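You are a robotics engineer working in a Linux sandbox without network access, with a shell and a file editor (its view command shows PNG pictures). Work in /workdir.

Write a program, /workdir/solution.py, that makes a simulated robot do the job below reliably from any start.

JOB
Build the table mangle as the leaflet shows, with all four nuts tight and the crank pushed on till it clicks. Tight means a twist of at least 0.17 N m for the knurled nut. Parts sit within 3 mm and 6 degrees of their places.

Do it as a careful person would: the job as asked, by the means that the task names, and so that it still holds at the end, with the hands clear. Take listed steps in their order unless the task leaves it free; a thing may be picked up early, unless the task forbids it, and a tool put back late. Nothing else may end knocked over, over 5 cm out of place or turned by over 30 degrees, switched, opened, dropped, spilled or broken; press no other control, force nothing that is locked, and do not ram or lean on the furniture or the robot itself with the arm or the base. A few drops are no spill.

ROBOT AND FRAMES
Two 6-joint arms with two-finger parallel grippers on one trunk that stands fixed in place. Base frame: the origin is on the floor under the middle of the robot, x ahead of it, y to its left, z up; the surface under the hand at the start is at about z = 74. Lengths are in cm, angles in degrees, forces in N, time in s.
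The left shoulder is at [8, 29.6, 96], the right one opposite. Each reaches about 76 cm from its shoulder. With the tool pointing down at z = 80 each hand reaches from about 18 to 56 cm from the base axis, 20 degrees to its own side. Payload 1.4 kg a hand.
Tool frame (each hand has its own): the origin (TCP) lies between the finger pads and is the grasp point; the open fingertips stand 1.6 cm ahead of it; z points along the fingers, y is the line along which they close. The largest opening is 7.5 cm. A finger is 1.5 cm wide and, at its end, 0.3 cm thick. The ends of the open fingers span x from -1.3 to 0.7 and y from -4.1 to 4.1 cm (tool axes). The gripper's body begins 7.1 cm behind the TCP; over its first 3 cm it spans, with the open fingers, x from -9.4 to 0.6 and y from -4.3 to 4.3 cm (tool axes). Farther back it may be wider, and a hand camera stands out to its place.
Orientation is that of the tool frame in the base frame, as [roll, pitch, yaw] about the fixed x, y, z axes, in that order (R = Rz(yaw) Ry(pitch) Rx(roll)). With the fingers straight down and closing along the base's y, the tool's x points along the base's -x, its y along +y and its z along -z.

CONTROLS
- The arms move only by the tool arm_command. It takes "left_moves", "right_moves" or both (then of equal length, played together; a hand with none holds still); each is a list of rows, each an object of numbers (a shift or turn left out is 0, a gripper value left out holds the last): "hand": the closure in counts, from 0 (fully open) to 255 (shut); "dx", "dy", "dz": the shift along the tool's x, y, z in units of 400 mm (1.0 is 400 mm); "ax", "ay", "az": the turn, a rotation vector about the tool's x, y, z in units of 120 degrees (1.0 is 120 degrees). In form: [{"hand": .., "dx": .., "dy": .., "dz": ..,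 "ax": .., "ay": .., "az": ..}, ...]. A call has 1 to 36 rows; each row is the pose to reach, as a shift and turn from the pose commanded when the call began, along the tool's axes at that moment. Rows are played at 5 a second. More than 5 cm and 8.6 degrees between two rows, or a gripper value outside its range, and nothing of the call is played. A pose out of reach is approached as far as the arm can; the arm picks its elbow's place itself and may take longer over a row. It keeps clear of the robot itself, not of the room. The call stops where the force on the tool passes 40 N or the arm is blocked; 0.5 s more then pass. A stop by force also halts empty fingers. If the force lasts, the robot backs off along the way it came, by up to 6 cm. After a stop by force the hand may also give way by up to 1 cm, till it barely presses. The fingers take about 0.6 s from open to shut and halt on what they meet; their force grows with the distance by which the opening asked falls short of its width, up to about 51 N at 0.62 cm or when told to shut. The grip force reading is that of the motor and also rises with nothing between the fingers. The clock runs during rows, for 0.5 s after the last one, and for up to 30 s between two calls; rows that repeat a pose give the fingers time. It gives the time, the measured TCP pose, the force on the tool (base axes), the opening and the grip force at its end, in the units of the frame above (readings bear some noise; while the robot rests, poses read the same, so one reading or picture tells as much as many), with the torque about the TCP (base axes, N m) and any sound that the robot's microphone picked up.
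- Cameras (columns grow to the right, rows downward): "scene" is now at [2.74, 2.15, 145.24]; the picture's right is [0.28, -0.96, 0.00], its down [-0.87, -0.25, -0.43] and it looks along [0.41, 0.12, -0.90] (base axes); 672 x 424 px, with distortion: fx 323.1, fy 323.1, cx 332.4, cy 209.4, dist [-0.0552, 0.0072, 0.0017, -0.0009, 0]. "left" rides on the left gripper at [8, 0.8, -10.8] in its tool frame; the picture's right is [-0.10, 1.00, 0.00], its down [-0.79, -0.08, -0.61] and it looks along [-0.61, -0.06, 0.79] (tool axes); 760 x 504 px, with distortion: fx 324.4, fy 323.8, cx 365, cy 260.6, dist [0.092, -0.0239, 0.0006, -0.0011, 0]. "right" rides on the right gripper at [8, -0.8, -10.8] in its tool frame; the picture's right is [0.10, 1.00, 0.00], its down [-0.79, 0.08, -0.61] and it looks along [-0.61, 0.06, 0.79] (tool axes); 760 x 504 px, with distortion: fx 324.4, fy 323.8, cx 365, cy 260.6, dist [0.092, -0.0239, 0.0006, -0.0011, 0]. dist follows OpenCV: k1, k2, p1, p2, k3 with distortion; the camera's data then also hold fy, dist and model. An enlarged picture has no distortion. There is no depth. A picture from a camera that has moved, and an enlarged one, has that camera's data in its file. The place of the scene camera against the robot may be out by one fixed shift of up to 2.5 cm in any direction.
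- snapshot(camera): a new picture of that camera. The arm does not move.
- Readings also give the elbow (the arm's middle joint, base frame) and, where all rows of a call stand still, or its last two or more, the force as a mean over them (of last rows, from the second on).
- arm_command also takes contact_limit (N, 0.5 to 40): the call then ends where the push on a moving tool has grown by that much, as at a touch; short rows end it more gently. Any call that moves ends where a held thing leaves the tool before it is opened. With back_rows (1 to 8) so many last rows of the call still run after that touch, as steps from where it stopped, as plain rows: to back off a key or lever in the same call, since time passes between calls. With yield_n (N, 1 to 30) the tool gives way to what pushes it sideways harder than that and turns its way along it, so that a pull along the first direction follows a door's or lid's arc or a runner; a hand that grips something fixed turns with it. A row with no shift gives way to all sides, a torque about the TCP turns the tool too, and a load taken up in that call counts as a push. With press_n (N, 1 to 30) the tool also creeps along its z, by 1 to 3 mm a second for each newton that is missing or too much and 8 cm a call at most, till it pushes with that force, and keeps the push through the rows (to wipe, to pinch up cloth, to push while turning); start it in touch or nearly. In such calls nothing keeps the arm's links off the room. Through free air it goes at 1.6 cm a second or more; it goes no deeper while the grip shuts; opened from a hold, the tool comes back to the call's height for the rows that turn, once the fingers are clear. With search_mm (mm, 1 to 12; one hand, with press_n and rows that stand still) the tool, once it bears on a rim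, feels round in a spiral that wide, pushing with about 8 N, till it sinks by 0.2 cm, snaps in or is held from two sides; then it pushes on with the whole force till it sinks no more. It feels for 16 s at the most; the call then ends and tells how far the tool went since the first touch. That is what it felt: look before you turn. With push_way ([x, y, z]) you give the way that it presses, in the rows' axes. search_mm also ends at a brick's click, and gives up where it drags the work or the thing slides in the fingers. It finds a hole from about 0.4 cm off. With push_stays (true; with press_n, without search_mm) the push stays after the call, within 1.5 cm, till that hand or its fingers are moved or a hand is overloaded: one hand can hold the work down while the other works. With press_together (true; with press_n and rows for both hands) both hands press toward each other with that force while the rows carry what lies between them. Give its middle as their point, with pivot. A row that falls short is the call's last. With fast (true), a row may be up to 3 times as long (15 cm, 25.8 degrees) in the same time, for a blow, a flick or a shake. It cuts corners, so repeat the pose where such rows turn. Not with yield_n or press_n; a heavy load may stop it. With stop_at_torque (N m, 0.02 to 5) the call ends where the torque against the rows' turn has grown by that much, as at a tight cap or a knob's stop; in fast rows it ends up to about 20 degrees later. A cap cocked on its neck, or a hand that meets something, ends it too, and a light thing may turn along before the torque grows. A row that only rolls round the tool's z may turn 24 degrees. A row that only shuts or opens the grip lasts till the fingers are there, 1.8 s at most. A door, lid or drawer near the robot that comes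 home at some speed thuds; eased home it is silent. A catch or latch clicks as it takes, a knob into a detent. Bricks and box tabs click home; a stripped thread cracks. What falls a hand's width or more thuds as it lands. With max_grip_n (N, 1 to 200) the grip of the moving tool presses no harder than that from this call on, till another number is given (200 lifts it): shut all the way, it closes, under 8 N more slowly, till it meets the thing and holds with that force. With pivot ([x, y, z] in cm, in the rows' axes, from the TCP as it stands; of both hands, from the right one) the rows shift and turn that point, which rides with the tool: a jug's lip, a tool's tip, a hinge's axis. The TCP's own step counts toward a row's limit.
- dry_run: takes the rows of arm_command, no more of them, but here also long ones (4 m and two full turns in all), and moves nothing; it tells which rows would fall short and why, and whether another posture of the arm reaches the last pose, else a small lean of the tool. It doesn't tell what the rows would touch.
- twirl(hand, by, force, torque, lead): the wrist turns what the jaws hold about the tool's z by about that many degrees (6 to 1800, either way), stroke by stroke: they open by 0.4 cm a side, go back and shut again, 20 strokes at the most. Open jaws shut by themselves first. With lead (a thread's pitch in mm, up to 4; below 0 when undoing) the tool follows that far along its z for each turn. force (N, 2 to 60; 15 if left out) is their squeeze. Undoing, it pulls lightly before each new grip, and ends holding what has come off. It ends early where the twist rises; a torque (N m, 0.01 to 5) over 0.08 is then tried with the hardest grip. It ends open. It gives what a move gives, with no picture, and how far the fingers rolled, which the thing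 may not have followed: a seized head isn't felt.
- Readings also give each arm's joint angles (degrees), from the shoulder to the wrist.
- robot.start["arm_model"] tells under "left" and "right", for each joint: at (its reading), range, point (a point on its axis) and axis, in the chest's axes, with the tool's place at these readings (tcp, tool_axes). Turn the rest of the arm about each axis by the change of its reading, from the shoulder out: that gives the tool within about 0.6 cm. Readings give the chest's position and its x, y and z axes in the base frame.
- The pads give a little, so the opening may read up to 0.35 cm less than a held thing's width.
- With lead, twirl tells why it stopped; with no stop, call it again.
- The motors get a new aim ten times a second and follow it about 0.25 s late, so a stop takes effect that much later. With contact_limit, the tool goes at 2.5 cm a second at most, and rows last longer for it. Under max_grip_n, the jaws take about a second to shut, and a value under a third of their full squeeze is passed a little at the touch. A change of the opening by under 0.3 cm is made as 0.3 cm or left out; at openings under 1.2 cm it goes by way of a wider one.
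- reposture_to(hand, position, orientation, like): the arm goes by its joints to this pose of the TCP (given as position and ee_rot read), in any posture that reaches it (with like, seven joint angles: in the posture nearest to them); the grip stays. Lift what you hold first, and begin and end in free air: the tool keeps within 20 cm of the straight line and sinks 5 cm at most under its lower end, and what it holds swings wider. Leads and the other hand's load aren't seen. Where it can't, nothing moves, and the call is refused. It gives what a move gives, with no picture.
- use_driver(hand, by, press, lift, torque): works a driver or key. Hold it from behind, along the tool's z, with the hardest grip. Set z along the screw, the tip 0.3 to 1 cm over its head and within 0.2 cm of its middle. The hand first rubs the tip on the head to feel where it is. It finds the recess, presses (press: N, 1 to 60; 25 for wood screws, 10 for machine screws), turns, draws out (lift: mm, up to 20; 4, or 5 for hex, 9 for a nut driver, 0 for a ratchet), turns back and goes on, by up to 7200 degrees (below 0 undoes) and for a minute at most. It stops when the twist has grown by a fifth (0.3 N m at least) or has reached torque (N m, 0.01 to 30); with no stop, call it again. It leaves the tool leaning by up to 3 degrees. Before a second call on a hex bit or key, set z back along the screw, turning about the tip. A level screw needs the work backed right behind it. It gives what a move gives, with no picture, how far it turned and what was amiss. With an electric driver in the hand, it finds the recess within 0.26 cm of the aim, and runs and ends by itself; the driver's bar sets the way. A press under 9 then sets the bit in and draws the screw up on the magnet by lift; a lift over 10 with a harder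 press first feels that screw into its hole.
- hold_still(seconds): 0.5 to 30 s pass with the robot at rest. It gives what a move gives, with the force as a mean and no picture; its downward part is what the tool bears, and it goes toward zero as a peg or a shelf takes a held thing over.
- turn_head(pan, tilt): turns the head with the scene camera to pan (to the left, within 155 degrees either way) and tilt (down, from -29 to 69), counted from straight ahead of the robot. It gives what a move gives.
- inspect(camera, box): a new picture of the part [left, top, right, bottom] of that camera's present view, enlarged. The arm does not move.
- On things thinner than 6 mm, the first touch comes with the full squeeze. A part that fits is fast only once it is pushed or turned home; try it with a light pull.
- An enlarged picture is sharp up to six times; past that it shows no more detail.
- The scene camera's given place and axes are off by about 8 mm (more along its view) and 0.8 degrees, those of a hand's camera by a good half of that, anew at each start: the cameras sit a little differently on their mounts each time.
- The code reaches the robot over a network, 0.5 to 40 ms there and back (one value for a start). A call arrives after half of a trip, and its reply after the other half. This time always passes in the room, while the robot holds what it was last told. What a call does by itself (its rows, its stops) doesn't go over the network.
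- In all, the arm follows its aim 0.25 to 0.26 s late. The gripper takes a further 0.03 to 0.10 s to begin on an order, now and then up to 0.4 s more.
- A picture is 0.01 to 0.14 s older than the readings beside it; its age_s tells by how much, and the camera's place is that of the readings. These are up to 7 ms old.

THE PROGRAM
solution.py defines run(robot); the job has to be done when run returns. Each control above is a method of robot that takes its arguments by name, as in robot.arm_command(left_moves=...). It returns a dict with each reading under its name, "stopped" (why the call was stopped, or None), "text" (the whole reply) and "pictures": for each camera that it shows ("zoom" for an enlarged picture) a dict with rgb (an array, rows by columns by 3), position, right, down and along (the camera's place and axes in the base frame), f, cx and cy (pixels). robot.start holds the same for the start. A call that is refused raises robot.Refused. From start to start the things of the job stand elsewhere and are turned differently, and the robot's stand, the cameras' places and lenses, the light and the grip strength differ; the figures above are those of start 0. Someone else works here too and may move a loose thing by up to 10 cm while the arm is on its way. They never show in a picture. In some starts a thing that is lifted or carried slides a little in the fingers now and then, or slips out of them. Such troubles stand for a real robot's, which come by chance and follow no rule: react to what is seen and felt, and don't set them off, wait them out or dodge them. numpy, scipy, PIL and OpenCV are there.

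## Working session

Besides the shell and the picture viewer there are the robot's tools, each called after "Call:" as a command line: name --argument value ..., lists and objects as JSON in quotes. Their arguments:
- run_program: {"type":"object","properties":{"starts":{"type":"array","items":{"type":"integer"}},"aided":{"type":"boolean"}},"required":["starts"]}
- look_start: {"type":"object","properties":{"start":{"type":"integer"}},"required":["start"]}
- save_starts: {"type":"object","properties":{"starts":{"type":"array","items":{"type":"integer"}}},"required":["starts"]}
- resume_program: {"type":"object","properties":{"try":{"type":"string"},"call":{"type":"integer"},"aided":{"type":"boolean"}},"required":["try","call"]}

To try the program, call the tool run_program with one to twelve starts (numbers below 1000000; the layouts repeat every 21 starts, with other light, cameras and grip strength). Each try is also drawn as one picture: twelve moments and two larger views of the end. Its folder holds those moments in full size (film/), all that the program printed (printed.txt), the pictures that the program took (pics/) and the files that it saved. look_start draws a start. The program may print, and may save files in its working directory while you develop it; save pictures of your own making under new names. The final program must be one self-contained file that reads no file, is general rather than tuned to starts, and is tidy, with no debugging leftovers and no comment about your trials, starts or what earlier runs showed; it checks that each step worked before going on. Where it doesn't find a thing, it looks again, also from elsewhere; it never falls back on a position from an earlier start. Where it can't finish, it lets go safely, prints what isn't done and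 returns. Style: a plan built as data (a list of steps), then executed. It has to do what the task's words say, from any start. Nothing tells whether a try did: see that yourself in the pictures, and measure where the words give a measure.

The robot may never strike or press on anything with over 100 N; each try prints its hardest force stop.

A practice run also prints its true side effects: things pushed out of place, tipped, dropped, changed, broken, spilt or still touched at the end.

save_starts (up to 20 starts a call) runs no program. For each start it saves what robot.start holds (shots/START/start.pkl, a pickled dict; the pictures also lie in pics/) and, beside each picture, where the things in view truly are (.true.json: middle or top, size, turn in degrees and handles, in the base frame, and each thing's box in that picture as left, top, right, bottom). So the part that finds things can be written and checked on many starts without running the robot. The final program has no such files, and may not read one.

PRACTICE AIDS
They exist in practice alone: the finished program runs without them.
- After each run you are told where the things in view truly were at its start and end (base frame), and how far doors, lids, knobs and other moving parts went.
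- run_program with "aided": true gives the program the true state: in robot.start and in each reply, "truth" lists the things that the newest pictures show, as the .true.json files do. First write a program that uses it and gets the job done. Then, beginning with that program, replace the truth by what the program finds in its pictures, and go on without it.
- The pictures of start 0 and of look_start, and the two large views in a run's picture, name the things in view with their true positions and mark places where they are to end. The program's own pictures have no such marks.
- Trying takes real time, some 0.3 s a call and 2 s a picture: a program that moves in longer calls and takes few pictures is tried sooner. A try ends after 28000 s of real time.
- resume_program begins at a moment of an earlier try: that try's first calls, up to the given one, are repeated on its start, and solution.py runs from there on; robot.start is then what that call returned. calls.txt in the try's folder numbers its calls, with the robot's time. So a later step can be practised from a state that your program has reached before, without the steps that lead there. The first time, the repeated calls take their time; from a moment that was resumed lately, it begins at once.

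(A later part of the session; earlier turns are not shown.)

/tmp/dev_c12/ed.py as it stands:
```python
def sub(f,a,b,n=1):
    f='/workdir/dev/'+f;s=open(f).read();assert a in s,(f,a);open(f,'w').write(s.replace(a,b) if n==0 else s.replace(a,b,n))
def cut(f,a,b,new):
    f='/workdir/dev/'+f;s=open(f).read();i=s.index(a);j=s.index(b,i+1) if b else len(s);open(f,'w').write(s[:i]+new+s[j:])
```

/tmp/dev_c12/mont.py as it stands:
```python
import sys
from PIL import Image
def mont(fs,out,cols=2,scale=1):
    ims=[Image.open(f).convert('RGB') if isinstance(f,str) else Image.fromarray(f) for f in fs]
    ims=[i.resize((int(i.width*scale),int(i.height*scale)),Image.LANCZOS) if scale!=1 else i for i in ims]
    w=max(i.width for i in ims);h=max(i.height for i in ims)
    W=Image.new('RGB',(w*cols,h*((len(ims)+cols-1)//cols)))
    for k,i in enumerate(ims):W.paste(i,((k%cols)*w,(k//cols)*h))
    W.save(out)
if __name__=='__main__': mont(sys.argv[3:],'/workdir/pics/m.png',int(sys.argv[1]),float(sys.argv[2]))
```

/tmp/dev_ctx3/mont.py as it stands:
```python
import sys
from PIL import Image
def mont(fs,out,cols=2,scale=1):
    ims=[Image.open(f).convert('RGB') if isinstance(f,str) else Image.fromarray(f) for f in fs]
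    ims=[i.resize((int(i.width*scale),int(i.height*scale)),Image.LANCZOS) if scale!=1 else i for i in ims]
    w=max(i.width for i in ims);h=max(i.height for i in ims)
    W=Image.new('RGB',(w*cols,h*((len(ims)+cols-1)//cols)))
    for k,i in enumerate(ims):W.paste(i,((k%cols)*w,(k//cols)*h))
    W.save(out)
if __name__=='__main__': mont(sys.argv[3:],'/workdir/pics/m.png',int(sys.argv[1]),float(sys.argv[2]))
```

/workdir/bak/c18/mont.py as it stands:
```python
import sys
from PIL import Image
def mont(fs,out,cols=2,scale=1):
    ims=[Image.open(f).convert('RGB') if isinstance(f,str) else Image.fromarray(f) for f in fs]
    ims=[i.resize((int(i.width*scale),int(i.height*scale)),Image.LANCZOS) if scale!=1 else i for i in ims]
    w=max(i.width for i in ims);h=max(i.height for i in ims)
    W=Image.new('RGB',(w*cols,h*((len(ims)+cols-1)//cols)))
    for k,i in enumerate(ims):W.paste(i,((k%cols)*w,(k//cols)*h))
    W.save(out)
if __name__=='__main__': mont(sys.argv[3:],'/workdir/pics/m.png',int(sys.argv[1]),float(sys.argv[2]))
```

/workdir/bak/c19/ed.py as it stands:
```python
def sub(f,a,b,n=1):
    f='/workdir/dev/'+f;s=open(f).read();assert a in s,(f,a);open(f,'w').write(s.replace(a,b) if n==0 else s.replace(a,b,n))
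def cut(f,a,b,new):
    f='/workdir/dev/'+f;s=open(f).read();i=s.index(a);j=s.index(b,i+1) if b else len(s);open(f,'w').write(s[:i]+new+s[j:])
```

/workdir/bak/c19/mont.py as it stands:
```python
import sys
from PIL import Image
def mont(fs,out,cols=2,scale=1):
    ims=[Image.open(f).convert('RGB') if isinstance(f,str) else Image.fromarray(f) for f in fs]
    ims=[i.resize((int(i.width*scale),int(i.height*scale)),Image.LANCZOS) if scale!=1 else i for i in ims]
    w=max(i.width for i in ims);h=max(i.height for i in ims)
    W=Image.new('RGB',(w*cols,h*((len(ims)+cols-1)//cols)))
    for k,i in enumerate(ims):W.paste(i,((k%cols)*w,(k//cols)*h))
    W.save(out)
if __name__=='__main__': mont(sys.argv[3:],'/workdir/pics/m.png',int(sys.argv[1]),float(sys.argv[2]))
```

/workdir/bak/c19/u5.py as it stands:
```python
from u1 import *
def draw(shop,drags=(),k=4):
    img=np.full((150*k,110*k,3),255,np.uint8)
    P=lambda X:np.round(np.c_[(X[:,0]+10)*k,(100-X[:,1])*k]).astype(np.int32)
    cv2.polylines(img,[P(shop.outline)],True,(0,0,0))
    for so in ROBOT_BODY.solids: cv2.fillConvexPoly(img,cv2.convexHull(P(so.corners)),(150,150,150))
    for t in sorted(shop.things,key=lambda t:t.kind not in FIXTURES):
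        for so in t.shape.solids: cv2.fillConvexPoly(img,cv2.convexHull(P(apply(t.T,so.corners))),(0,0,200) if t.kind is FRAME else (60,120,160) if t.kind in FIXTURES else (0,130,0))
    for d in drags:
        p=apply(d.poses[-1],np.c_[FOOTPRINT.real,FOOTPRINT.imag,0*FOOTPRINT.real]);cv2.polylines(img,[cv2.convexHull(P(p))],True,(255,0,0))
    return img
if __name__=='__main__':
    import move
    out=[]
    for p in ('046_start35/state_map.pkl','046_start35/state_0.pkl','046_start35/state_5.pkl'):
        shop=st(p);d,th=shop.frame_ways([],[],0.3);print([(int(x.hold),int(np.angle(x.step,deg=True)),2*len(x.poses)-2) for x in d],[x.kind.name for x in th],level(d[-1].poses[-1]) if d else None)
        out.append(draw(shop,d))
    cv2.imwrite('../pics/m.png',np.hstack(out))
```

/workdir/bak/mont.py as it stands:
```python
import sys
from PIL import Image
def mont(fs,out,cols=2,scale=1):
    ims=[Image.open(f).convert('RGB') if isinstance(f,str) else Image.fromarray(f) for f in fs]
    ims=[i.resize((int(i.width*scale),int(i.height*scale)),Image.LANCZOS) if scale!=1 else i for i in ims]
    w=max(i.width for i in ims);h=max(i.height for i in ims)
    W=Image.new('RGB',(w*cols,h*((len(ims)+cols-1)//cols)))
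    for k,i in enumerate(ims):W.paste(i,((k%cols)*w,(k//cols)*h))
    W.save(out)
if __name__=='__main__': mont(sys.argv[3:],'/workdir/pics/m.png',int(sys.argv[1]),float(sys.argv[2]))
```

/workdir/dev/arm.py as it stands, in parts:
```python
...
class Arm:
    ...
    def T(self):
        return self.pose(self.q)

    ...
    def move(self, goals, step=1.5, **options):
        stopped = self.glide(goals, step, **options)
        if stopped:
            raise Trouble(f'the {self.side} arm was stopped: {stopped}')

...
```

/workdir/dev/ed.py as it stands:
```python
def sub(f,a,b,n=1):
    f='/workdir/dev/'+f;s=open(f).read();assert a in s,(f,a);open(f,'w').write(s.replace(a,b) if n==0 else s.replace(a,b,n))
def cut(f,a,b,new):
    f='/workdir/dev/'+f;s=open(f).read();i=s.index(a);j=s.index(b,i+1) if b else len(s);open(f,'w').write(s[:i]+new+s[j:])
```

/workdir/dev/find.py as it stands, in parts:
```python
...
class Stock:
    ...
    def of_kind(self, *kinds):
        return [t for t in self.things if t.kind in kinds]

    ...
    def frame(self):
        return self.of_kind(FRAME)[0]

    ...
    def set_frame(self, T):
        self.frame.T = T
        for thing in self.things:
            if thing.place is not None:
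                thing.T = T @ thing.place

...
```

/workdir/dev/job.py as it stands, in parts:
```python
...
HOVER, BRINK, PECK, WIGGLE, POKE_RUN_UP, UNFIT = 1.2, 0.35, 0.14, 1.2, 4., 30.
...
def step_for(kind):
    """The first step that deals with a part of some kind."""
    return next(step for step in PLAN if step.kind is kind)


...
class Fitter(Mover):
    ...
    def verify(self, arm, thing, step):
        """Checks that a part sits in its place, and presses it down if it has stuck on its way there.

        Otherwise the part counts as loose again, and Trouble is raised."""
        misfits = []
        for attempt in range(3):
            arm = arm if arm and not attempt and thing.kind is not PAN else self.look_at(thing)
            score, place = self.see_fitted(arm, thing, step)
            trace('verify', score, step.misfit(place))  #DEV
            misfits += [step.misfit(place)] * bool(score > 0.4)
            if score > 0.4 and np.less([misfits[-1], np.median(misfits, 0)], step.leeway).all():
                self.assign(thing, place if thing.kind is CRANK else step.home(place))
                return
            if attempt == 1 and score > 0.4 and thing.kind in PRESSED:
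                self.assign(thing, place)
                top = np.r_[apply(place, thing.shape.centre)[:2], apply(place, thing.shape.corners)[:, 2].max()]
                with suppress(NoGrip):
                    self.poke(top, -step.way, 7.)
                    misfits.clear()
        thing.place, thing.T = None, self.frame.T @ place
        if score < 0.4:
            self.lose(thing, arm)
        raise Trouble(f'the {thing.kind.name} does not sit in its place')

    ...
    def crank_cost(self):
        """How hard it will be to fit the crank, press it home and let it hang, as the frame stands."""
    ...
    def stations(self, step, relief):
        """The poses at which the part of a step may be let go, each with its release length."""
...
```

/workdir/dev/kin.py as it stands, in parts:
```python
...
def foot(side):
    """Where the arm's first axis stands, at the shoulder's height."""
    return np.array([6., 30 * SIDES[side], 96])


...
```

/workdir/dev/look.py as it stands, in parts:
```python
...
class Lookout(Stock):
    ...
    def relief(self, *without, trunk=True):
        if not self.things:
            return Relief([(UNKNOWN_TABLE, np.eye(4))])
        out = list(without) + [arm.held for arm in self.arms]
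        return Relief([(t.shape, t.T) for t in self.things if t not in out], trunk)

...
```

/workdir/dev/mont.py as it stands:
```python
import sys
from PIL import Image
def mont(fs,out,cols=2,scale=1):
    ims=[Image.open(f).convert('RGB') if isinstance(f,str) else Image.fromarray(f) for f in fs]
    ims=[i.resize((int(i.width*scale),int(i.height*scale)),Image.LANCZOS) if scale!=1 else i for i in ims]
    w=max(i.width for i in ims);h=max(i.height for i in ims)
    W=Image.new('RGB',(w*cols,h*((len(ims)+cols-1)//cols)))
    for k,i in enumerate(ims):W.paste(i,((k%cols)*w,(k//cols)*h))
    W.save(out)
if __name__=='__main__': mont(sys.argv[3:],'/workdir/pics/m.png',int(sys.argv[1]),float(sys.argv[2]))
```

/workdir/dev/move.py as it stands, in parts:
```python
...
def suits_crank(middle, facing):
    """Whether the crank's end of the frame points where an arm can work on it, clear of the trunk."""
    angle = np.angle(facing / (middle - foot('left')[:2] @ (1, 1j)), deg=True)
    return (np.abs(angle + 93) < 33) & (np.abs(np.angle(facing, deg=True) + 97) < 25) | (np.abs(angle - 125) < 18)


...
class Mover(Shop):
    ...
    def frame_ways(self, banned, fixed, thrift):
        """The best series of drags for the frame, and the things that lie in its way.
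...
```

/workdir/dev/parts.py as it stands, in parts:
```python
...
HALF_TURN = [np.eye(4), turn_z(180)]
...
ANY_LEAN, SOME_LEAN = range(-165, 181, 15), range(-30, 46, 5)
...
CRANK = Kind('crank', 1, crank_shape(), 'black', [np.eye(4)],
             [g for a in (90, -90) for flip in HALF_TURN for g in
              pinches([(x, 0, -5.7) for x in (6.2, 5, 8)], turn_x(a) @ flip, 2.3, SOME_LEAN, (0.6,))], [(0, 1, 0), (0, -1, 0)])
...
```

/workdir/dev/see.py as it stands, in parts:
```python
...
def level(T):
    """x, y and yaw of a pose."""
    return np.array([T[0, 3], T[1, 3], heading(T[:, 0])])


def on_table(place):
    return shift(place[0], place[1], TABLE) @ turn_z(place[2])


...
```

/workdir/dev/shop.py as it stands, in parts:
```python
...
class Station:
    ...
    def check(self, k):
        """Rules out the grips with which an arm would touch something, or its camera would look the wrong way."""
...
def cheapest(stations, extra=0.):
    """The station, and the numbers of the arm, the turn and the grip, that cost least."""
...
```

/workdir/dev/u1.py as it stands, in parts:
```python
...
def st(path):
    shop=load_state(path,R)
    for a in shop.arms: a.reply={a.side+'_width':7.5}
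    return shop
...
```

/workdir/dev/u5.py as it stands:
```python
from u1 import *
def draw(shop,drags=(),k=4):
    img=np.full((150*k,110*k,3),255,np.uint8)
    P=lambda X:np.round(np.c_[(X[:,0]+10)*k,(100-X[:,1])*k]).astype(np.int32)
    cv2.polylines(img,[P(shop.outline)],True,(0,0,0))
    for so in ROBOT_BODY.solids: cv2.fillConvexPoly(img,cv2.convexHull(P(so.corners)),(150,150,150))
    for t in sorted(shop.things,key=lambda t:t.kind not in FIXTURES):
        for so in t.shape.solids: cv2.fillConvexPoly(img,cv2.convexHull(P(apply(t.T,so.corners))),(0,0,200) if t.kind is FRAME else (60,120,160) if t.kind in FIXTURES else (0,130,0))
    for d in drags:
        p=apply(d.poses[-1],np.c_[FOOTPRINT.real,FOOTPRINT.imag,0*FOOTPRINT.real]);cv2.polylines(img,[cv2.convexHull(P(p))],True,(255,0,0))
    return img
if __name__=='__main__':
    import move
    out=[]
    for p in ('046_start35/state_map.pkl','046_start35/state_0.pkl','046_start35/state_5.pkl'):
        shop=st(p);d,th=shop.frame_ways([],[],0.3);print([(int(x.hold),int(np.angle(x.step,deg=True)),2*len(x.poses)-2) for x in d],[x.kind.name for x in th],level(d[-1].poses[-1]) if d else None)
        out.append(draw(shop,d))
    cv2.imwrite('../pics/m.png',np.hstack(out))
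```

```bash
cd /workdir/dev && export PYTHONPATH=.:$PYTHONPATH && cat find.py && sed -n '/^class Scan/,$p' see.py
```

```text
from see import *

# ---------------------------------------------------------------- what is where

TABLE_MIDDLE = table_grid(1, (30, -20), (62, 65)).reshape(-1, 3)
ON_CRADLE = 0.9
PLAIN = (*ROLLERS, PAN, CRANK)
FRAME_SIDES = Shape(FRAME.shape.solids[1:], spacing=5.)


class Stock:
    """The things that have been found, and the table that they lie on."""

    def __init__(self):
        self.things, self.ghosts, self.outline, self.dropped = [], [], None, False
        self.grid = table_grid(1.)
        self.seen = np.zeros(self.grid.shape[:2], bool)

    def of_kind(self, *kinds):
        return [t for t in self.things if t.kind in kinds]

    def missing(self, kinds=PARTS):
        return [kind for kind in kinds if len(self.of_kind(kind)) < kind.count]

    @property
    def frame(self):
        return self.of_kind(FRAME)[0]

    @property
    def assembly(self):
        return [self.frame] + [t for t in self.things if t.place is not None]

    def set_frame(self, T):
        self.frame.T = T
        for thing in self.things:
            if thing.place is not None:
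                thing.T = T @ thing.place

    def carry(self, T):
        """Moves the whole map."""
        for thing in self.things:
            thing.T = T @ thing.T
        self.outline = apply(T, section(self.outline, 2, TABLE))[:, :2]

    def in_frame(self, thing):
        """Whether a loose thing has come to lie in or on the frame."""
        return (np.abs(apply(inv(self.frame.T), thing.centre)[:2]) < (15, 7.5)).all() or thing.centre[2] > TABLE + 5

    def believable(self, thing):
        """Whether a find is good enough.

        It has to be better where finds of its kind have come to nothing, and while a thing like it is missing as well."""
        count = sum(t.kind is thing.kind and np.linalg.norm(t.centre - thing.centre) < 1 + t.shape.radius for t in self.ghosts)
        return thing.score > 0.3 + 0.08 * max(0, count - 1) + 0.14 * (thing.kind in PLAIN and len(self.missing(PLAIN)) > 1)

    def clashes(self, thing):
        """Whether a find reaches into the leaflet, whose drawings may look like parts."""
        points = apply(thing.T, thing.kind.skin)
        return any(np.mean(t.shape.distance(apply(inv(t.T), points)) < 0) > 0.15 for t in self.of_kind(LEAFLET))

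    def cover(self, thing):
        """The things that may hide parts of a thing."""
        return [(t.shape, t.T, 0.05) for t in self.things
                if t is not thing and np.linalg.norm(t.centre - thing.centre) < t.shape.radius + thing.shape.radius + 12]

    def ground(self, points):
        """Points set down on the table, or on the flat things that lie there."""
        out = np.array(points, float)
        out[..., 2] = TABLE
        for thing in self.of_kind(PEG_BOARD, BOARD, CRADLE, FRAME):
            if thing.place is None:
                corners = thing.shape.solids[0].corners
                over = (np.abs(apply(inv(thing.T), out)[..., :2]) < corners.max(0)[:2]).all(-1)
                out[..., 2] = np.where(over, np.maximum(out[..., 2], thing.T[2, 3] + corners[:, 2].max()), out[..., 2])
        return out

    def screen(self, scan, *without):
        """Hides the known things in a scan, but for the flat ones that others may lie on."""
        for thing in self.things:
            flat = thing.kind in (BOARD, PEG_BOARD) and thing.place is None or thing.kind is PAN and self.dropped
            if thing not in without and not flat and not (thing.kind is CRADLE and self.missing(ROLLERS)):
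                shape = FRAME_SIDES if thing.kind is FRAME and self.dropped else thing.shape
                scan.hide(shape, thing.T, 0.25 * scan.scale(thing.centre))

    def find_large(self, scan, kind, height=0.1):
        """Adds the missing things of one kind that a scan shows."""
        step = 1.4 if kind is LEAFLET else 0.7
        spots = table_grid(step).reshape(-1, 3)
        spots = spots[(inset(self.outline, spots) > -3) & (self.ground(spots)[:, 2] < TABLE + 1.3)]
        uv = scan.view.project(spots + (0, 0, 1 if kind is FRAME else kind.shape.centre[2]))
        reach = 3 * scan.scale(scan.view.on_plane(scan.view.size / 2, TABLE)) if kind in (CRANK, RAIL) else 3
        painted = cv2.morphologyEx((scan.paint(kind.paint) & ~scan.hidden).astype(np.uint8), cv2.MORPH_OPEN, disc(2.5))
        spots = spots[(lookup(cv2.dilate(painted, np.ones((int(2 * reach),) * 2)), uv) > 0) & scan.view.inside(uv, -100)]
        if kind in ROLLERS:
            spots = spots + (0, 0, ON_CRADLE)
        found = scan.best(kind, spots, 0.7 * step, 7 + kind.count, height=height) if len(spots) else []
        trace('large', kind.name, *[t.score for t in found[:4]])  #DEV
        for thing in found:
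            apart = all(np.linalg.norm(thing.centre - t.centre) > 4 for t in self.things if t.kind is not CRADLE)
            if self.missing([kind]) and self.believable(thing) and apart and not self.clashes(thing):
                self.things.append(thing)
                if kind not in (BOARD, PEG_BOARD):
                    scan.hide(thing.shape, thing.T, 0.25 * scan.scale(thing.centre))
        rollers = [t.T for t in self.of_kind(*ROLLERS) if t.place is None]
        if len(rollers) == 2 and gap(*rollers)[0] < 12 and self.missing([CRADLE]):
            middle = np.mean(rollers, 0)[:3, 3]
            self.things.append(Thing(CRADLE, on_table([middle[0], middle[1], heading(rollers[0][:, 0])])))
            scan.hide(CRADLE.shape, self.things[-1].T, 0.8 * scan.scale(middle))

    def sunk(self, thing):
        """How deep a thing reaches into the table or the flat things on it."""
        points = apply(thing.T, thing.shape.points[::7])
        flats = [t for t in self.of_kind(PEG_BOARD, BOARD) if t.place is None]
        return max([TABLE - points[:, 2].min()] + [-t.shape.distance(apply(inv(t.T), points)).min() for t in flats])

    def identify(self, scan, paint, point, spread, count=3):
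        """The small part of some paint that fits best near a point: lying level, or else tipped on an edge."""
        steps = np.arange(-spread, spread + 0.01, 0.2)
        spots = self.ground(point + np.array([(a, b, 0) for a in steps for b in steps]))
        around = section(circle(1.8 + spread / 2), 2, 0)
        uphill = (self.ground(point + around)[:, 2] - TABLE) @ around
        found = []
        for kind in [kind for kind in PARTS if kind.small and kind.paint == paint]:
            for height in np.unique(spots[:, 2].round(1)):
                found += [(t.score, t) for t in scan.best(kind, spots[spots[:, 2].round(1) == height], 0.2, count, height=0.01, tilt=0.3)]
            if np.linalg.norm(uphill) > 0.5 and kind is not SPRING and max(found, default=(0,), key=lambda f: f[0])[0] < 0.72:
                for angle in (14, 30):
                    tip = pose(rot(unit(np.cross(uphill, (0, 0, 1))) * math.radians(angle)))
                    found += [(t.score - 0.06, t) for t in scan.best(kind, spots * (1, 1, 0) + (0, 0, TABLE), 0.2, count, tip, 0.1, 10)]
        return max(found, key=lambda f: f[0] - 0.15 * (self.sunk(f[1]) > 0.35), default=(0, None))[1]

    def find_small(self, scan, enlarge=None):
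        """Adds the missing small parts that a scan shows; enlarge gives a closer scan of a place."""
        found = []
        for paint in sorted({kind.paint for kind in self.missing() if kind.small}):
            for point in scan.blobs(paint):
                thing = self.identify(scan, paint, point, 1.)
                if thing and thing.score > 0.15 and enlarge:
                    thing = self.identify(enlarge(thing.centre), paint, thing.centre, 0.6, 3)
                found += [thing] if thing else []
        found.sort(key=lambda t: -t.score)
        trace('small', *['%s %.2f' % (t.kind.name[:3], t.score) for t in found])  #DEV
        for thing in found:
            apart = all(np.linalg.norm(thing.centre - t.centre) > 1.7 for t in self.things if t.kind.small)
            if self.missing([thing.kind]) and self.believable(thing) and apart:
                self.things.append(thing)
class Scan:
    """A view made ready for searching: colours against the table's, and edges sorted by direction."""

    def __init__(self, view, region, tint=None):
        """region holds points that lie mostly on the table; tint is the table's colour in this camera, if known."""
        self.view, self.eye = view, view.T[:3, 3]
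        self.hidden = view.valid == 0
        self.hide_all(view.cover)
        uv = view.project(region)
        uv = uv[view.inside(uv) & ~lookup(self.hidden, uv)]
        tones = lookup(view.tones(1.2).transpose(2, 0, 1), uv).T if len(uv) > 30 else view.tones(1.2)[::4, ::4].reshape(-1, 3)
        bright = np.percentile(tones[:, 0], 80)
        tones = tones[tones[:, 0] >= bright - 0.7]
        bare = tones[tones[:, 2] <= (np.percentile(tones[:, 2], 10) if tint is None else tint[1]) + 0.05]
        self.white = np.median(bare, 0) if len(bare) > 0.04 * len(tones) else np.r_[bright + 0.15, tint]
        if tint is not None:
            self.white[1:] = (self.white[1:] + tint) / 2
        tones = view.tones(1.2) - self.white
        self.tones = np.dstack([tones, tones[..., 2] / np.maximum(tones[..., 1], 0.1)])
        self._paints, self._ridges = {}, {}

    def hide(self, shape, T, grow=2):
        self.hidden |= cv2.dilate(self.view.mask(shape, T), disc(grow)) > 0

    def hide_all(self, cover):
        for shape, T, grow in cover:
            self.hide(shape, T, 4 + (grow > 1) * grow * self.scale(apply(T, shape.centre)))

    def scale(self, point):
        """Pixels per centimetre at a point."""
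        return self.view.f / max(3., apply(inv(self.view.T), point)[2])

    def paint(self, name):
        if name not in self._paints:
            mask = (cv2.inRange(self.tones, *PAINTS[name]) > 0) | (self.view.glare & (name in PALE))
            if name == 'steel':
                width = int(5 * self.scale(self.view.on_plane(self.view.size / 2, TABLE)))
                mask &= cv2.morphologyEx(self.tones[..., 0].copy(), cv2.MORPH_BLACKHAT, np.ones((width, width))) > 0.35
            self._paints[name] = mask
        return self._paints[name]

    def keep_to(self, outline):
        """Hides what lies beyond an outline on the table."""
        size = self.view.size
        uv = np.stack(np.meshgrid(np.arange(0, size[0], 4.), np.arange(0, size[1], 4.)), -1)
        beyond = inset(outline, self.view.on_plane(uv + 1.5, TABLE)) < 0.4
        self.hidden |= beyond.repeat(4, 0).repeat(4, 1)[:size[1], :size[0]]

    def ridges(self, pixels):
        """For eight directions, the strength of the best edge within so many pixels."""
        pixels = max(1, round(pixels))
        if pixels not in self._ridges:
            image = self.view.tones(1.2)
            gx, gy = cv2.Sobel(image, -1, 1, 0, scale=0.25), cv2.Sobel(image, -1, 0, 1, scale=0.25)
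            xx, yy, xy = (gx * gx).sum(2), (gy * gy).sum(2), (gx * gy).sum(2)
            strength, angle = (xx + yy) / (xx + yy + 0.1 ** 2), np.arctan2(2 * xy, xx - yy)
            self._ridges[pixels] = np.array([
                cv2.dilate((255 * strength * np.maximum(np.cos(angle - k * np.pi / 4), 0) ** 2).astype(np.uint8), disc(pixels))
                for k in range(8)])
        return self._ridges[pixels]

    def table(self):
        """The outline of the table's top, as far as it shows."""
        grid = table_grid(0.5)
        uv = self.view.project(grid)
        bare = lookup(self.paint('table') & ~self.hidden, uv) & self.view.inside(uv)
        _, labels, sizes, _ = cv2.connectedComponentsWithStats(cv2.morphologyEx(bare.astype(np.uint8), cv2.MORPH_OPEN, disc(3)))
        areas = np.r_[0, sizes[1:, cv2.CC_STAT_AREA]]
        patches = [grid[labels == k] for k in np.argsort(-areas) if areas[k] > 200]

        def joined(patch):
            a, b = patch[::5], patches[0][::20]
            i, j = np.unravel_index(np.linalg.norm(a[:, None] - b, axis=-1).argmin(), (len(a), len(b)))
            return np.sum(~lookup(self.hidden, self.view.project(line_of(a[i], b[j], 1.)))) < 21

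        return cv2.convexHull(np.vstack([patches[0], *filter(joined, patches[1:])])[:, :2].astype(np.float32))[:, 0]

    def candidates(self, kind, spots, tolerance, count, tip):
        """The poses of a kind, standing on some spots, whose outline and paint agree best with the picture."""
        view, shape, found = self.view, kind.shape, []
        paint = np.where(self.hidden, 0.55, self.paint(kind.paint)).astype(np.float32)
        solids = [s for s in shape.solids if s.tag not in ('shaft', 'handle', 'stud', 'spacer', 'peg')]
        rng = np.random.default_rng(0)
        weights = np.array([np.prod(np.sort(np.ptp(s.corners, axis=0))[1:]) for s in solids])
        inner = np.array([0.3 * s.corners.mean(0) + 0.7 * rng.dirichlet(np.full(len(s.corners), 0.1)) @ s.corners
                          for s in rng.choice(solids, 24, p=weights / weights.sum())])
        patches = np.unique(np.floor(spots[:, :2] / max(10, shape.radius)), axis=0, return_inverse=True)[1].ravel()
        for way, rest in enumerate(kind.rests):
            for yaw in kind.yaws(rest, min(20., math.degrees(1.6 * tolerance / shape.radius))):
                R = set_down(shape, tip @ turn_z(yaw) @ rest)
                share = lookup(paint, view.project(spots[:, None] + apply(R, inner))).mean(1)
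                for patch in np.unique(patches[share > 0.5]):
                    k = np.nonzero((share > 0.5) & (patches == patch))[0]
                    middle = spots[k].mean(0)
                    index = shape.outline(apply(inv(R), self.eye - middle))[0]
                    index = index[np.linspace(0, len(index) - 1, 70).astype(int)]
                    points = apply(R, shape.points[index])
                    step = view.project(middle + points + 0.05 * shape.tangents[index] @ R[:3, :3].T) - view.project(middle + points)
                    direction = np.round(np.arctan2(step[:, 0], -step[:, 1]) * 8 / np.pi).astype(int) % 8
                    ij = np.clip(view.project(spots[k, None] + points).round(), 0, view.size - 1).astype(int)
                    edges = self.ridges(tolerance * self.scale(spots.mean(0)))[direction, ij[..., 1], ij[..., 0]] / 255
                    score = np.where(self.hidden[ij[..., 1], ij[..., 0]], 0.4, edges).mean(1) * (0.5 + share[k] / 2)
                    if kind.small:
                        uv = view.project(middle + points)
                        rays = circle(1, n=16)
                        rim = uv[np.argmax(uv @ rays.T, 0)] + rays * 0.45 * self.scale(middle) - view.project(middle)
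                        score *= 1 - 0.8 * lookup(paint, view.project(spots[k, None]) + rim).mean(1)
                    found += [(score[i], way, shift(*spots[k[i]]) @ R) for i in np.argsort(-score)[:1 if kind.small else 2]]
        chosen, ways = [], set()
        for score, way, T in sorted(found, key=lambda f: -f[0]):
            new = kind.small and way not in ways and score > 0.15
            if new or len(chosen) < count and not any(likeness(kind, T, U) < 3.5 * tolerance for U in chosen):
                chosen.append(T)
                ways.add(way)
        return chosen

    def agreement(self, kind, T, tolerance):
        """How well a kind at a pose explains the edges and the paint in the picture (0 to 1), and how much of it shows."""
        view, shape = self.view, kind.shape
        t, whole = Trace(view, shape, T, 2.5 * tolerance), len(shape.outline(apply(inv(T), self.eye))[0])
        if t.n < 10:
            return 0., 0.
        shown = ~lookup(self.hidden, t.uv)
        weights = (0.5 + 0.5 * t.contour) * shown
        edges = weights @ t.support(T, tolerance) / max(weights.sum(), 1.)
        mask = view.mask(shape, T)
        x, y, w, h = cv2.boundingRect(cv2.dilate(mask, np.ones((31, 31))))
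        mask, paint, open_ = (a[y:y + h, x:x + w] for a in (mask, self.paint(kind.paint), ~self.hidden))
        within, rim = (mask > 0) & open_, (cv2.dilate(mask, disc(min(15, 0.5 * t.scale))) > mask) & open_
        fill, spill = paint[within].sum() / (within.sum() + 1), paint[rim].sum() / (rim.sum() + 1)
        edges = edges ** 0.6 if kind is PAN else edges * (0.8 + 0.25 * bore_shows(view, T)) if kind is NUT else edges
        return edges * min(1., fill / 0.6) * max(0., 1 - 1.5 * spill * kind.small), shown.mean() * min(1., t.n / min(whole, 500))

    def best(self, kind, spots, tolerance, count, tip=np.eye(4), height=0.1, tilt=0.5):
        """Things of a kind that may stand on some spots, the likeliest first."""
        things = []
        for T in self.candidates(kind, spots, tolerance, count, tip):
            hold = stiffness((1 + height, 1 + height, height), (tilt, tilt, 10), pose(T[:3, :3].T, kind.shape.centre))
            fine = max(0.04, 1.1 / self.scale(T[:3, 3]))
            T = best_fit([self.view], kind.shape, [T], hold, tolerance * 0.7, fine=fine)[1]
            score, shown = self.agreement(kind, T, fine)
            things.append(Thing(kind, T, score * min(1., 0.4 + shown) if shown > 0.25 else 0.))
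        return sorted(things, key=lambda t: -t.score)

    def blobs(self, paint):
        """Places where a patch of some paint stands that may be a small part."""
        mask = self.paint(paint) & ~self.hidden
        mask = cv2.morphologyEx(cv2.morphologyEx(mask.astype(np.uint8), cv2.MORPH_CLOSE, disc(2)), cv2.MORPH_OPEN, disc(2.5))
        depth = cv2.GaussianBlur(cv2.distanceTransform(mask, cv2.DIST_L2, 3), (0, 0), 2)
        peaks = np.argwhere((depth == cv2.dilate(depth, disc(8))) & (depth > 2))
        peaks = peaks[np.argsort(-depth[tuple(peaks.T)])]
        out = []
        for (v, u), point in zip(peaks, self.view.on_plane(peaks[:, ::-1], TABLE + 1.3)):
            if 0.22 < depth[v, u] / self.scale(point) < 2 and all(np.linalg.norm(point - other) > 1.9 for other in out):
                out.append(point)
        return out[:14]


def true_level(view, things):
    """The pose of a camera, corrected in height and tilt so that some things lie flat on the table."""
    eye = shift(*view.T[:3, 3])
    information, pull = stiffness((0.01, 0.01, 2), (1, 1, 0.01)), np.zeros(6)
    for thing in things:
        T, known = fit_pose([view], thing.shape, thing.T, (0.5, 0.3, 0.2), (thing.T, stiffness(3, 5)), most=900)
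        rest = min((on_table(level(T @ inv(R))) @ R for R in thing.kind.rests), key=lambda U: gap(U, T)[1])
        upright = adjoint(pose(rest))[2:5]
        weight = np.linalg.inv(upright @ np.linalg.inv(known) @ upright.T + np.diag([0.08, 0.004, 0.004]) ** 2)
        J = upright @ adjoint(inv(T) @ eye)
        information, pull = information + J.T @ weight @ J, pull + J.T @ weight @ upright @ untwist(inv(T) @ rest)
    return eye @ twist(np.linalg.solve(information, pull)) @ inv(eye) @ view.T


def inset(outline, points):
    """How far points lie inside a convex outline."""
    sides = unit(np.roll(outline, -1, 0) - outline)
    normals = sides[:, ::-1] * (-1, 1)
    normals *= np.sign(normals[0] @ (outline.mean(0) - outline[0]))
    return (points[..., :2] @ normals.T - (outline * normals).sum(1)).min(-1)


def seat_misread(view, T):
    """Whether the shading of a wooden bearing shows its round seat on the face that the pose has flat, or the other way."""
    eye = apply(inv(T), view.T[:3, 3])
    ys, height = np.linspace(-0.62, 0.62, 13), WOOD_HEIGHT * (eye[2] > 0)
    if abs(unit(eye - (0, 0, height))[2]) < 0.45:
        return False
    patch = np.array([[(x, y, height) for x in np.linspace(-0.8, 0.8, 9)] for y in ys])
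    light = np.log(sample(view.rgb.sum(2, dtype=np.float32), view.project(apply(T, patch))).mean(1) + 10)
    bend = np.std(light - np.polyval(np.polyfit(ys, light, 1), ys))
    trace('seat', height, bend * 100, light.std() * 100)  #DEV
    return bend < 0.012 and light.std() < 0.06 if height else bend > 0.035


def collar_misread(view, T):
    """Whether a nut shows the rim of its collar on the face that the pose has flat, or the other way."""
    eye = apply(inv(T), view.T[:3, 3])
    if abs(unit(eye - NUT.shape.centre)[2]) < 0.5:
        return False
    rings = np.array([section(circle(r, n=24), 2, NUT.shape.hi[2] * (eye[2] > 0)) for r in np.arange(0.5, 0.96, 0.03)])
    tones = sample(view.tones(0.9), view.project(apply(T, rings)))
    rim = np.median(np.linalg.norm(tones[2:] - tones[:-2], axis=-1).max(0))
    trace('collar', eye[2] > 0, rim)  #DEV
    return rim > 0.22 if eye[2] > 0 else rim < 0.14


def bore_shows(view, T):
    """How clearly the bore of a nut stands out from the face round it (0 to 1)."""
    eye = apply(inv(T), view.T[:3, 3])
    if abs(unit(eye - NUT.shape.centre)[2]) < 0.35:
        return 0.6
    rings = np.array([section(circle(r, n=16), 2, NUT.shape.hi[2] * (eye[2] > 0)) for r in (0.18, 0.52)])
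    bore, face = sample(view.tones(0.9), view.project(apply(T, rings)))
    return min(1., np.percentile(np.linalg.norm(bore - face, axis=1), 25) / 0.3)


def likeness(kind, A, B):
    """How far apart the corners of a kind lie in two poses, its symmetry allowed for."""
    corners = np.array([kind.shape.lo, kind.shape.hi, np.r_[kind.shape.lo[0], kind.shape.hi[1:]]])
    return np.linalg.norm(apply(A @ kind.turns, corners) - apply(B, corners), axis=2).max(1).min()
```

```bash
cd /workdir/dev && export PYTHONPATH=.:$PYTHONPATH && cat > /tmp/t2.py <<'E'
from u5 import *
import job,move
job.trace=move.trace=lambda *a,**k:None
shop=st('053_start84/state_21.pkl');step=step_for(CRANK);th=shop.of_kind(CRANK)
for s,turn in zip(shop.stations(step,shop.relief(*th)),range(0,360,15)):
    s.check(0);s.check(1)
    k=np.argwhere(np.isfinite(s.costs))
    if len(k): print(turn,[(int(a),int(g),round(float(s.costs[a,t,g]))) for a,t,g in k][:8])
print(SOME_LEAN,len(CRANK.grips))
E
python3 /tmp/t2.py
```

```text
60 [(0, 143, 7), (0, 144, 7), (0, 145, 9), (0, 146, 10), (0, 155, 7), (0, 156, 7), (0, 157, 8), (0, 158, 10)]
75 [(0, 145, 4), (0, 146, 3), (0, 147, 4), (0, 159, 3), (0, 160, 6), (0, 170, 3), (0, 171, 2), (0, 172, 3)]
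90 [(0, 145, 1), (0, 146, 2), (0, 147, 4), (0, 148, 7), (0, 159, 3), (0, 160, 6), (0, 171, 1), (0, 172, 0)]
105 [(0, 145, 4), (0, 146, 6), (0, 147, 9), (0, 159, 7), (0, 171, 3), (0, 172, 3), (0, 173, 6), (0, 174, 8)]
120 [(0, 145, 7), (0, 146, 9), (0, 159, 11), (0, 171, 5), (0, 172, 6), (0, 173, 9), (1, 145, 5), (1, 146, 5)]
240 [(0, 55, 36), (0, 56, 37), (0, 57, 38), (0, 58, 40), (0, 59, 42), (0, 69, 37), (0, 70, 39), (0, 71, 41)]
255 [(0, 69, 37), (0, 70, 40), (1, 69, 34), (1, 70, 34), (1, 71, 39)]
range(-30, 46, 5) 180
```

```bash
cd /workdir/dev && export PYTHONPATH=.:$PYTHONPATH && python3 - <<'E'
from ed import *
sub('job.py','''        with suppress(NoGrip):
            costs[0] = cheapest(list(self.stations(step, relief)))[0].costs.min()
''','''        from_below = sum(UNFIT * ((t.T @ CRANK.grips)[:, 2, 2] > 0) for t in self.of_kind(CRANK))
        with suppress(NoGrip):
            costs[0] = (cheapest(list(self.stations(step, relief)), from_below)[0].costs + from_below).min()
''')
E
cat > /tmp/t2.py <<'E'
from u5 import *
import job,time,sys
job.trace=lambda *a,**k:None
shop=st('053_start84/state_0.pkl');shop.things=[shop.frame]+shop.of_kind(CRANK)
for a in shop.arms: a.shunned=[]
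angs=list(range(-150,-35,10))+list(range(70,175,10))
print(' '*12+' '.join('%4d'%a for a in angs))
for az,d in eval(sys.argv[1]):
    m=foot('left')[:2]@(1,1j)+d*np.exp(1j*np.radians(az));row=[]
    for a in angs:
        shop.set_frame(on_table([m.real,m.imag,a+az]));row.append(shop.crank_cost())
    print('%4d %3d %3d'%(az,d,m.real),' '.join('%4.0f'%c for c in row),flush=True)
E
time (python3 /tmp/t2.py '[(-30,32),(-30,35),(-30,38),(-15,32),(-15,38)]' > /tmp/o1 & python3 /tmp/t2.py '[(0,32),(0,38),(18,35),(35,32),(35,38)]' >/tmp/o2; wait); cat /tmp/o1 /tmp/o2
```

```text
            -150 -140 -130 -120 -110 -100  -90  -80  -70  -60  -50  -40   70   80   90  100  110  120  130  140  150  160  170
 -30  32  33   30   30   30   30   30   30   30    3    2    1    1    1   30   30   12    7    3    2    2    2    6    7   30
 -30  35  36   30   30   30   30   30   30    7    2    2    1    1    1   30   30   10    6    3    2    2    1    2    6    8
 -30  38  38   30   30   30   30   30   30    3    2    2    1    1    1   30   30   30    5    2    2    1    1    2    3    7
 -15  32  36   30   30   30   30   30    3    2    2    1    2    1    2   30   30   30    8    4    2    2    2    7   30   30
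 -15  38  42   30   30   30    4    4    3    2    2    2    1    1    4   30   30   30    5    2    2    1    1    3    5   13
            -150 -140 -130 -120 -110 -100  -90  -80  -70  -60  -50  -40   70   80   90  100  110  120  130  140  150  160  170
   0  32  38   30   30   30    3    3    2    2    2    2    4    5    8   30   30   30    8    4    2    2    6   30   30   30
   0  38  44   30   12   12    3    3    2    2    2    3    5    7   30   30   30   30    5    2    2    2    4   12   13   14
  18  35  39   30   12    4    3    3    3    4    6   12   30   30   30   30   30   12    8    4    3    3   11   14   30   30
  35  32  32   30   11    4    4    5    7   10   30   30   30   30   30   30   30   30    9    6    3    4    4   15   30   30
  35  38  37   11   11   11    2    8   12   30   30   30   30   30   30   30   30   30    7    3    3    5    5   11   15   30
real	0m55.628s
user	1m37.041s
sys	0m4.812s
```

```bash
cd /workdir/dev && export PYTHONPATH=.:$PYTHONPATH && python3 - <<'E'
from ed import *
sub('move.py',"return (np.abs(angle + 93) < 33) & (np.abs(np.angle(facing, deg=True) + 97) < 25) | (np.abs(angle - 125) < 18)",
"return (np.abs(angle + 86) < 39) & (facing.real < 0.35) & ((middle + 31 * facing).real > 23) | (np.abs(angle - 125) < 18)")
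E
cat > /tmp/t2.py <<'E'
from u5 import *
import job,move,time,sys,glob
job.trace=move.trace=lambda *a,**k:None
for p in sorted(glob.glob('../runs/05[23]_*/state_map.pkl'))[int(sys.argv[1])::2]:
    shop=st(p[8:]);t=time.time();l0=level(shop.frame.T)
    d,th=shop.frame_ways([],[],0.3);T=d[-1].poses[-1] if d else shop.frame.T;c=[]
    for U in T@HALF_TURN: shop.set_frame(U);c.append(round(shop.crank_cost(),1))
    print(p[8:20],l0.round(),level(T).round(),[float(x) for x in c],[(int(x.hold),int(np.angle(x.step,deg=True)),2*len(x.poses)-2) for x in d],len(th),flush=True)
E
(python3 /tmp/t2.py 0 > /tmp/o1 & python3 /tmp/t2.py 1 >/tmp/o2; wait); cat /tmp/o1 /tmp/o2; sed -n '/^class Kind/,/^ABOUT_X/p' parts.py; sed -n '147,168p' parts.py | cut -c1-220; sed -n '/^def best_fit/,/^def /p' see.py; grep -n "^PAINTS" -A9 see.py
```

```text
052_start51/ [65. 17. 82.] [42. 15. 74.] [7.3, 1.9] [(2, -165, 20), (6, -165, 6), (4, 180, 16)] 4
052_start58/ [ 48.  20. 108.] [42. 20. 86.] [6.6, 1.5] [(4, 180, 10)] 0
052_start63/ [ 54.  19. 178.] [  33.   19. -101.] [2.3, 8.0] [(3, -149, 16), (7, 165, 18), (0, 0, 4), (4, 180, 4)] 3
052_start81/ [53. 10. 88.] [39. 13. 62.] [30.0, 2.7] [(5, 180, 12), (0, 165, 8), (5, 165, 8)] 1
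053_start64/ [61. 17. 95.] [41. 16. 80.] [6.3, 1.6] [(6, 165, 22), (2, 180, 12)] 3
053_start67/ [50. 23. 94.] [42. 21. 65.] [30.0, 2.9] [(4, 180, 14)] 1
053_start80/ [ 39.  54. 126.] [ 37.  49. 110.] [30.0, 7.0] [(4, -135, 8)] 1
052_start54/ [55. 24. -4.] [33. 21. 73.] [14.0, 2.8] [(6, -135, 16), (0, 165, 22)] 1
052_start59/ [ 39.  54. 126.] [ 37.  50. 142.] [3.9, 30.0] [(0, -105, 6), (0, -149, 2)] 0
052_start69/ [58. 29. 11.] [42. 25. 82.] [30.0, 1.9] [(6, -120, 12), (0, 165, 20), (6, -45, 2)] 1
053_start102 [53. 10. 88.] [39. 13. 71.] [30.0, 2.1] [(0, -165, 10), (4, 165, 18)] 1
053_start66/ [49. 28. -0.] [ 41.  31. -78.] [1.8, 7.6] [(4, 59, 12), (1, -149, 16), (3, 165, 8)] 1
053_start72/ [65. 17. 83.] [40. 15. 69.] [30.0, 2.3] [(4, 150, 22), (4, -135, 10), (2, 180, 12)] 4
053_start84/ [ 54.  19. 178.] [  39.   17. -120.] [3.4, 30.0] [(1, -120, 8), (7, 165, 22)] 3
class Kind:
    """A sort of thing: its shape and paint, the turns that leave it unchanged, its grips and how it can lie."""

    def __init__(self, name, count, shape, paint, turns, grips=(), ups=((0, 0, 1),), spare=1.6):
        self.name, self.count, self.shape, self.paint, self.turns = name, count, shape, paint, np.array(turns)
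        grips = [g for g in grips if shape.distance(apply(g[0], finger_skin(g[1] + 0.4))).min() > 0]
        self.grips, self.widths, self.costs = (np.array([g[k] for g in grips]) for k in range(3))
        self.spare, self.small = spare, shape.radius < 4
        self.skin = skin(shape.solids, 0.9)
        self.rests = [set_down(shape, pose(Rotation.align_vectors([(0, 0, 1)], [up])[0].as_matrix())) for up in unit(ups)]
        self.stands = [T for T in self.rests if np.abs(T[2, :3]).max() > 0.99]

    def turned_over(self, T):
        return T @ shift(z=self.shape.hi[2]) @ turn_x(180)

    def nearest(self, T, other):
        """Of the poses that look the same as T, the one that is turned least from another."""
        T = min(T @ self.turns, key=lambda U: gap(U, other)[1])
        axis = np.abs(unit(rvec(self.turns[1]))) if len(self.turns) > 2 else np.zeros(3)
        return T @ pose(rot(axis * rvec(inv(T) @ other)))

    def yaws(self, rest, step):
        """Headings that all give a different look in one way of lying."""
        same = sum(abs((rest @ T @ inv(rest))[2, 2] - 1) < 1e-6 for T in self.turns)
        return np.linspace(0, 360 / same, math.ceil(360 / same / step), endpoint=False) if same < 8 else [0.]


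ANY_LEAN, SOME_LEAN = range(-165, 181, 15), range(-30, 46, 5)
ABOUT_X, ABOUT_Z = [turn_x(a) for a in range(0, 360, 15)], [turn_z(a) for a in range(0, 360, 15)]
BRASS = Kind('brass bearing', 2, Shape(bearing_solids(3.03, 0.05) + rod(2, (0, 0), 0.46, 3.03, 4.23, bevel=(0, 0.12)), spacing=0.07),
             'brass', HALF_TURN, pinches([(0, 0, 2.), (0, 0, 2.4), (0, 0, 1.5)], ACROSS, 3., ANY_LEAN, (0.65, 1.)) +
             pinches([(1.1, 0, 1.6), (-1.1, 0, 1.6)], STRAIGHT, 2.8, ANY_LEAN, (0.65, 1.), 1.), BLOCK_UPS)
DRIVE_ROLLER = Kind('drive roller', 1, roller_shape(True), 'black', ABOUT_X,
                    [g for flip in HALF_TURN for g in pinches([(x, 0, 0) for x in (0.3, 1.8, -1.2)], flip, 5., SOME_LEAN, (0.,))])
TOP_ROLLER = Kind('top roller', 1, roller_shape(False), 'cream', ABOUT_X + [turn_z(180) @ T for T in ABOUT_X],
                  pinches([(x, 0, 0) for x in (0, 1.5, -1.5)], STRAIGHT, 5., SOME_LEAN, (0.,)))
SPRING = Kind('spring', 2, Shape(rod(2, (0, 0), 0.88, 0, 2.6, bevel=(0.07, 0.07)), [ring(circle(0.61), 2, z) for z in (0, 2.6)],
                                 spacing=0.06, doubt=0.25),
              'steel', ABOUT_Z + [shift(z=2.6) @ turn_x(180) @ T for T in ABOUT_Z],
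              [g for lean in (*range(-90, 91, 15), 23, 50) for g in
               pinches([(0, 0, 1.7), (0, 0, 1.3)], STRAIGHT, 1.8, [lean], (0.5, 0.9), min(3, ((lean - 38) / 12) ** 2))],
              [(0, 0, 1), (1, 0, 0)])
RAIL = Kind('top rail', 1, rail_shape(), 'red', HALF_TURN,
            pinches([(x, y, 2.7) for x, y in ALONG], STRAIGHT, 1.45, SOME_LEAN))
NUT = Kind('knurled nut', 4, nut_shape(), 'brass', ABOUT_Z,
           pinches([(0, 0, 1.1)], STRAIGHT, 2.35, (*range(-120, 136, 15), 8, 22, 48.5), (0.6, 0.85)) +
           pinches([(0, 0, 0.7), (0, 0, 0.45)], STRAIGHT, 2.35, (*range(150, 226, 15), 229), (0.85,)),
           [(0, 0, 1), (0.47, 0, 0.88), (0.75, 0, 0.66), (1, 0, 0), (0, 0, -1)])
BOARD = Kind('feed board', 2, board_shape(), 'pine', HALF_TURN,
             pinches([(x, y, 0.75) for x, y in ALONG], STRAIGHT, 4.8, SOME_LEAN, (0.95, 1.25)))
CRANK = Kind('crank', 1, crank_shape(), 'black', [np.eye(4)],
def best_fit(views, shape, starts, hold, tolerance, cover=(), keep=6, fine=0.06, anchor=None):
    """Fits a shape from the most promising starting poses, held to each of them or to one anchor.

    Returns the score, the pose and its information."""
    if len(starts) > keep:
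        starts = sorted(starts, key=lambda T: -edge_score(views, shape, T, tolerance, cover, 120))[:keep]
    reaches, priors = np.geomspace(3 * tolerance, 2.5 * fine, 4), [(T if anchor is None else anchor, hold) for T in starts]
    fits = [fit_pose(views, shape, T, reaches, prior, cover, 300)[0] for T, prior in zip(starts, priors)]
    k = int(np.argmax([edge_score(views, shape, T, fine, cover) for T in fits])) if len(fits) > 1 else 0
    T, information = fit_pose(views, shape, fits[k], (2.5 * fine, 1.7 * fine), priors[k], cover, 900)
    return edge_score(views, shape, T, fine, cover), T, information


def slid_lengthwise(views, shape, T, cover):
6:PAINTS = {'table': ((-0.9, -0.07, -0.09, -9), (0.6, 0.045, 0.055, 9)),
7-          'red': ((-1.9, 0.62, 0.2, 0), (0, 1.5, 0.8, 0.8)),
8-          'black': ((-3, -0.1, -0.15, -9), (-0.6, 0.28, 0.28, 9)),
9-          'steel': ((-3, -0.1, -0.15, -9), (-0.42, 0.24, 0.3, 9)),
10-          'cream': ((-0.7, 0, 0.04, 0), (0.7, 0.22, 0.32, 9)),
11-          'white': ((-0.6, 0.015, 0.025, 0), (0.7, 0.19, 0.21, 9)),
12-          'pine': ((-0.5, 0.12, 0.28, 0), (0.5, 0.35, 0.56, 9)),
13-          'oak': ((-0.9, 0.3, 0.4, 1.1), (0.2, 0.55, 0.75, 2)),
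14-          'brown': ((-2, 0.25, 0.2, 0.74), (-0.25, 0.7, 0.8, 1.2)),
15-          'brass': ((-2, -0.1, 0.48, 1.9), (0.6, 0.75, 2.5, 99))}
```

```bash
cd /workdir/dev; ls ../runs/053_start80/ ../runs/053_start80/film | tr '\n' ' '; rm -f ../pics/m.png; python3 mont.py 2 0.6 ../runs/053_start80/dbg/0{35,36,37,39}.jpg
```

```text
../runs/053_start80/: calls.txt dbg film film.png log.txt pics printed.txt rec.pkl solution.py state_0.pkl state_map.pkl  ../runs/053_start80/film: 00_0s.png 01_59s.png 02_94s.png 03_132s.png 04_173s.png 05_240s.png 06_302s.png 07_398s.png 08_473s.png 09_625s.png 10_699s.png 11_772s.png 
```

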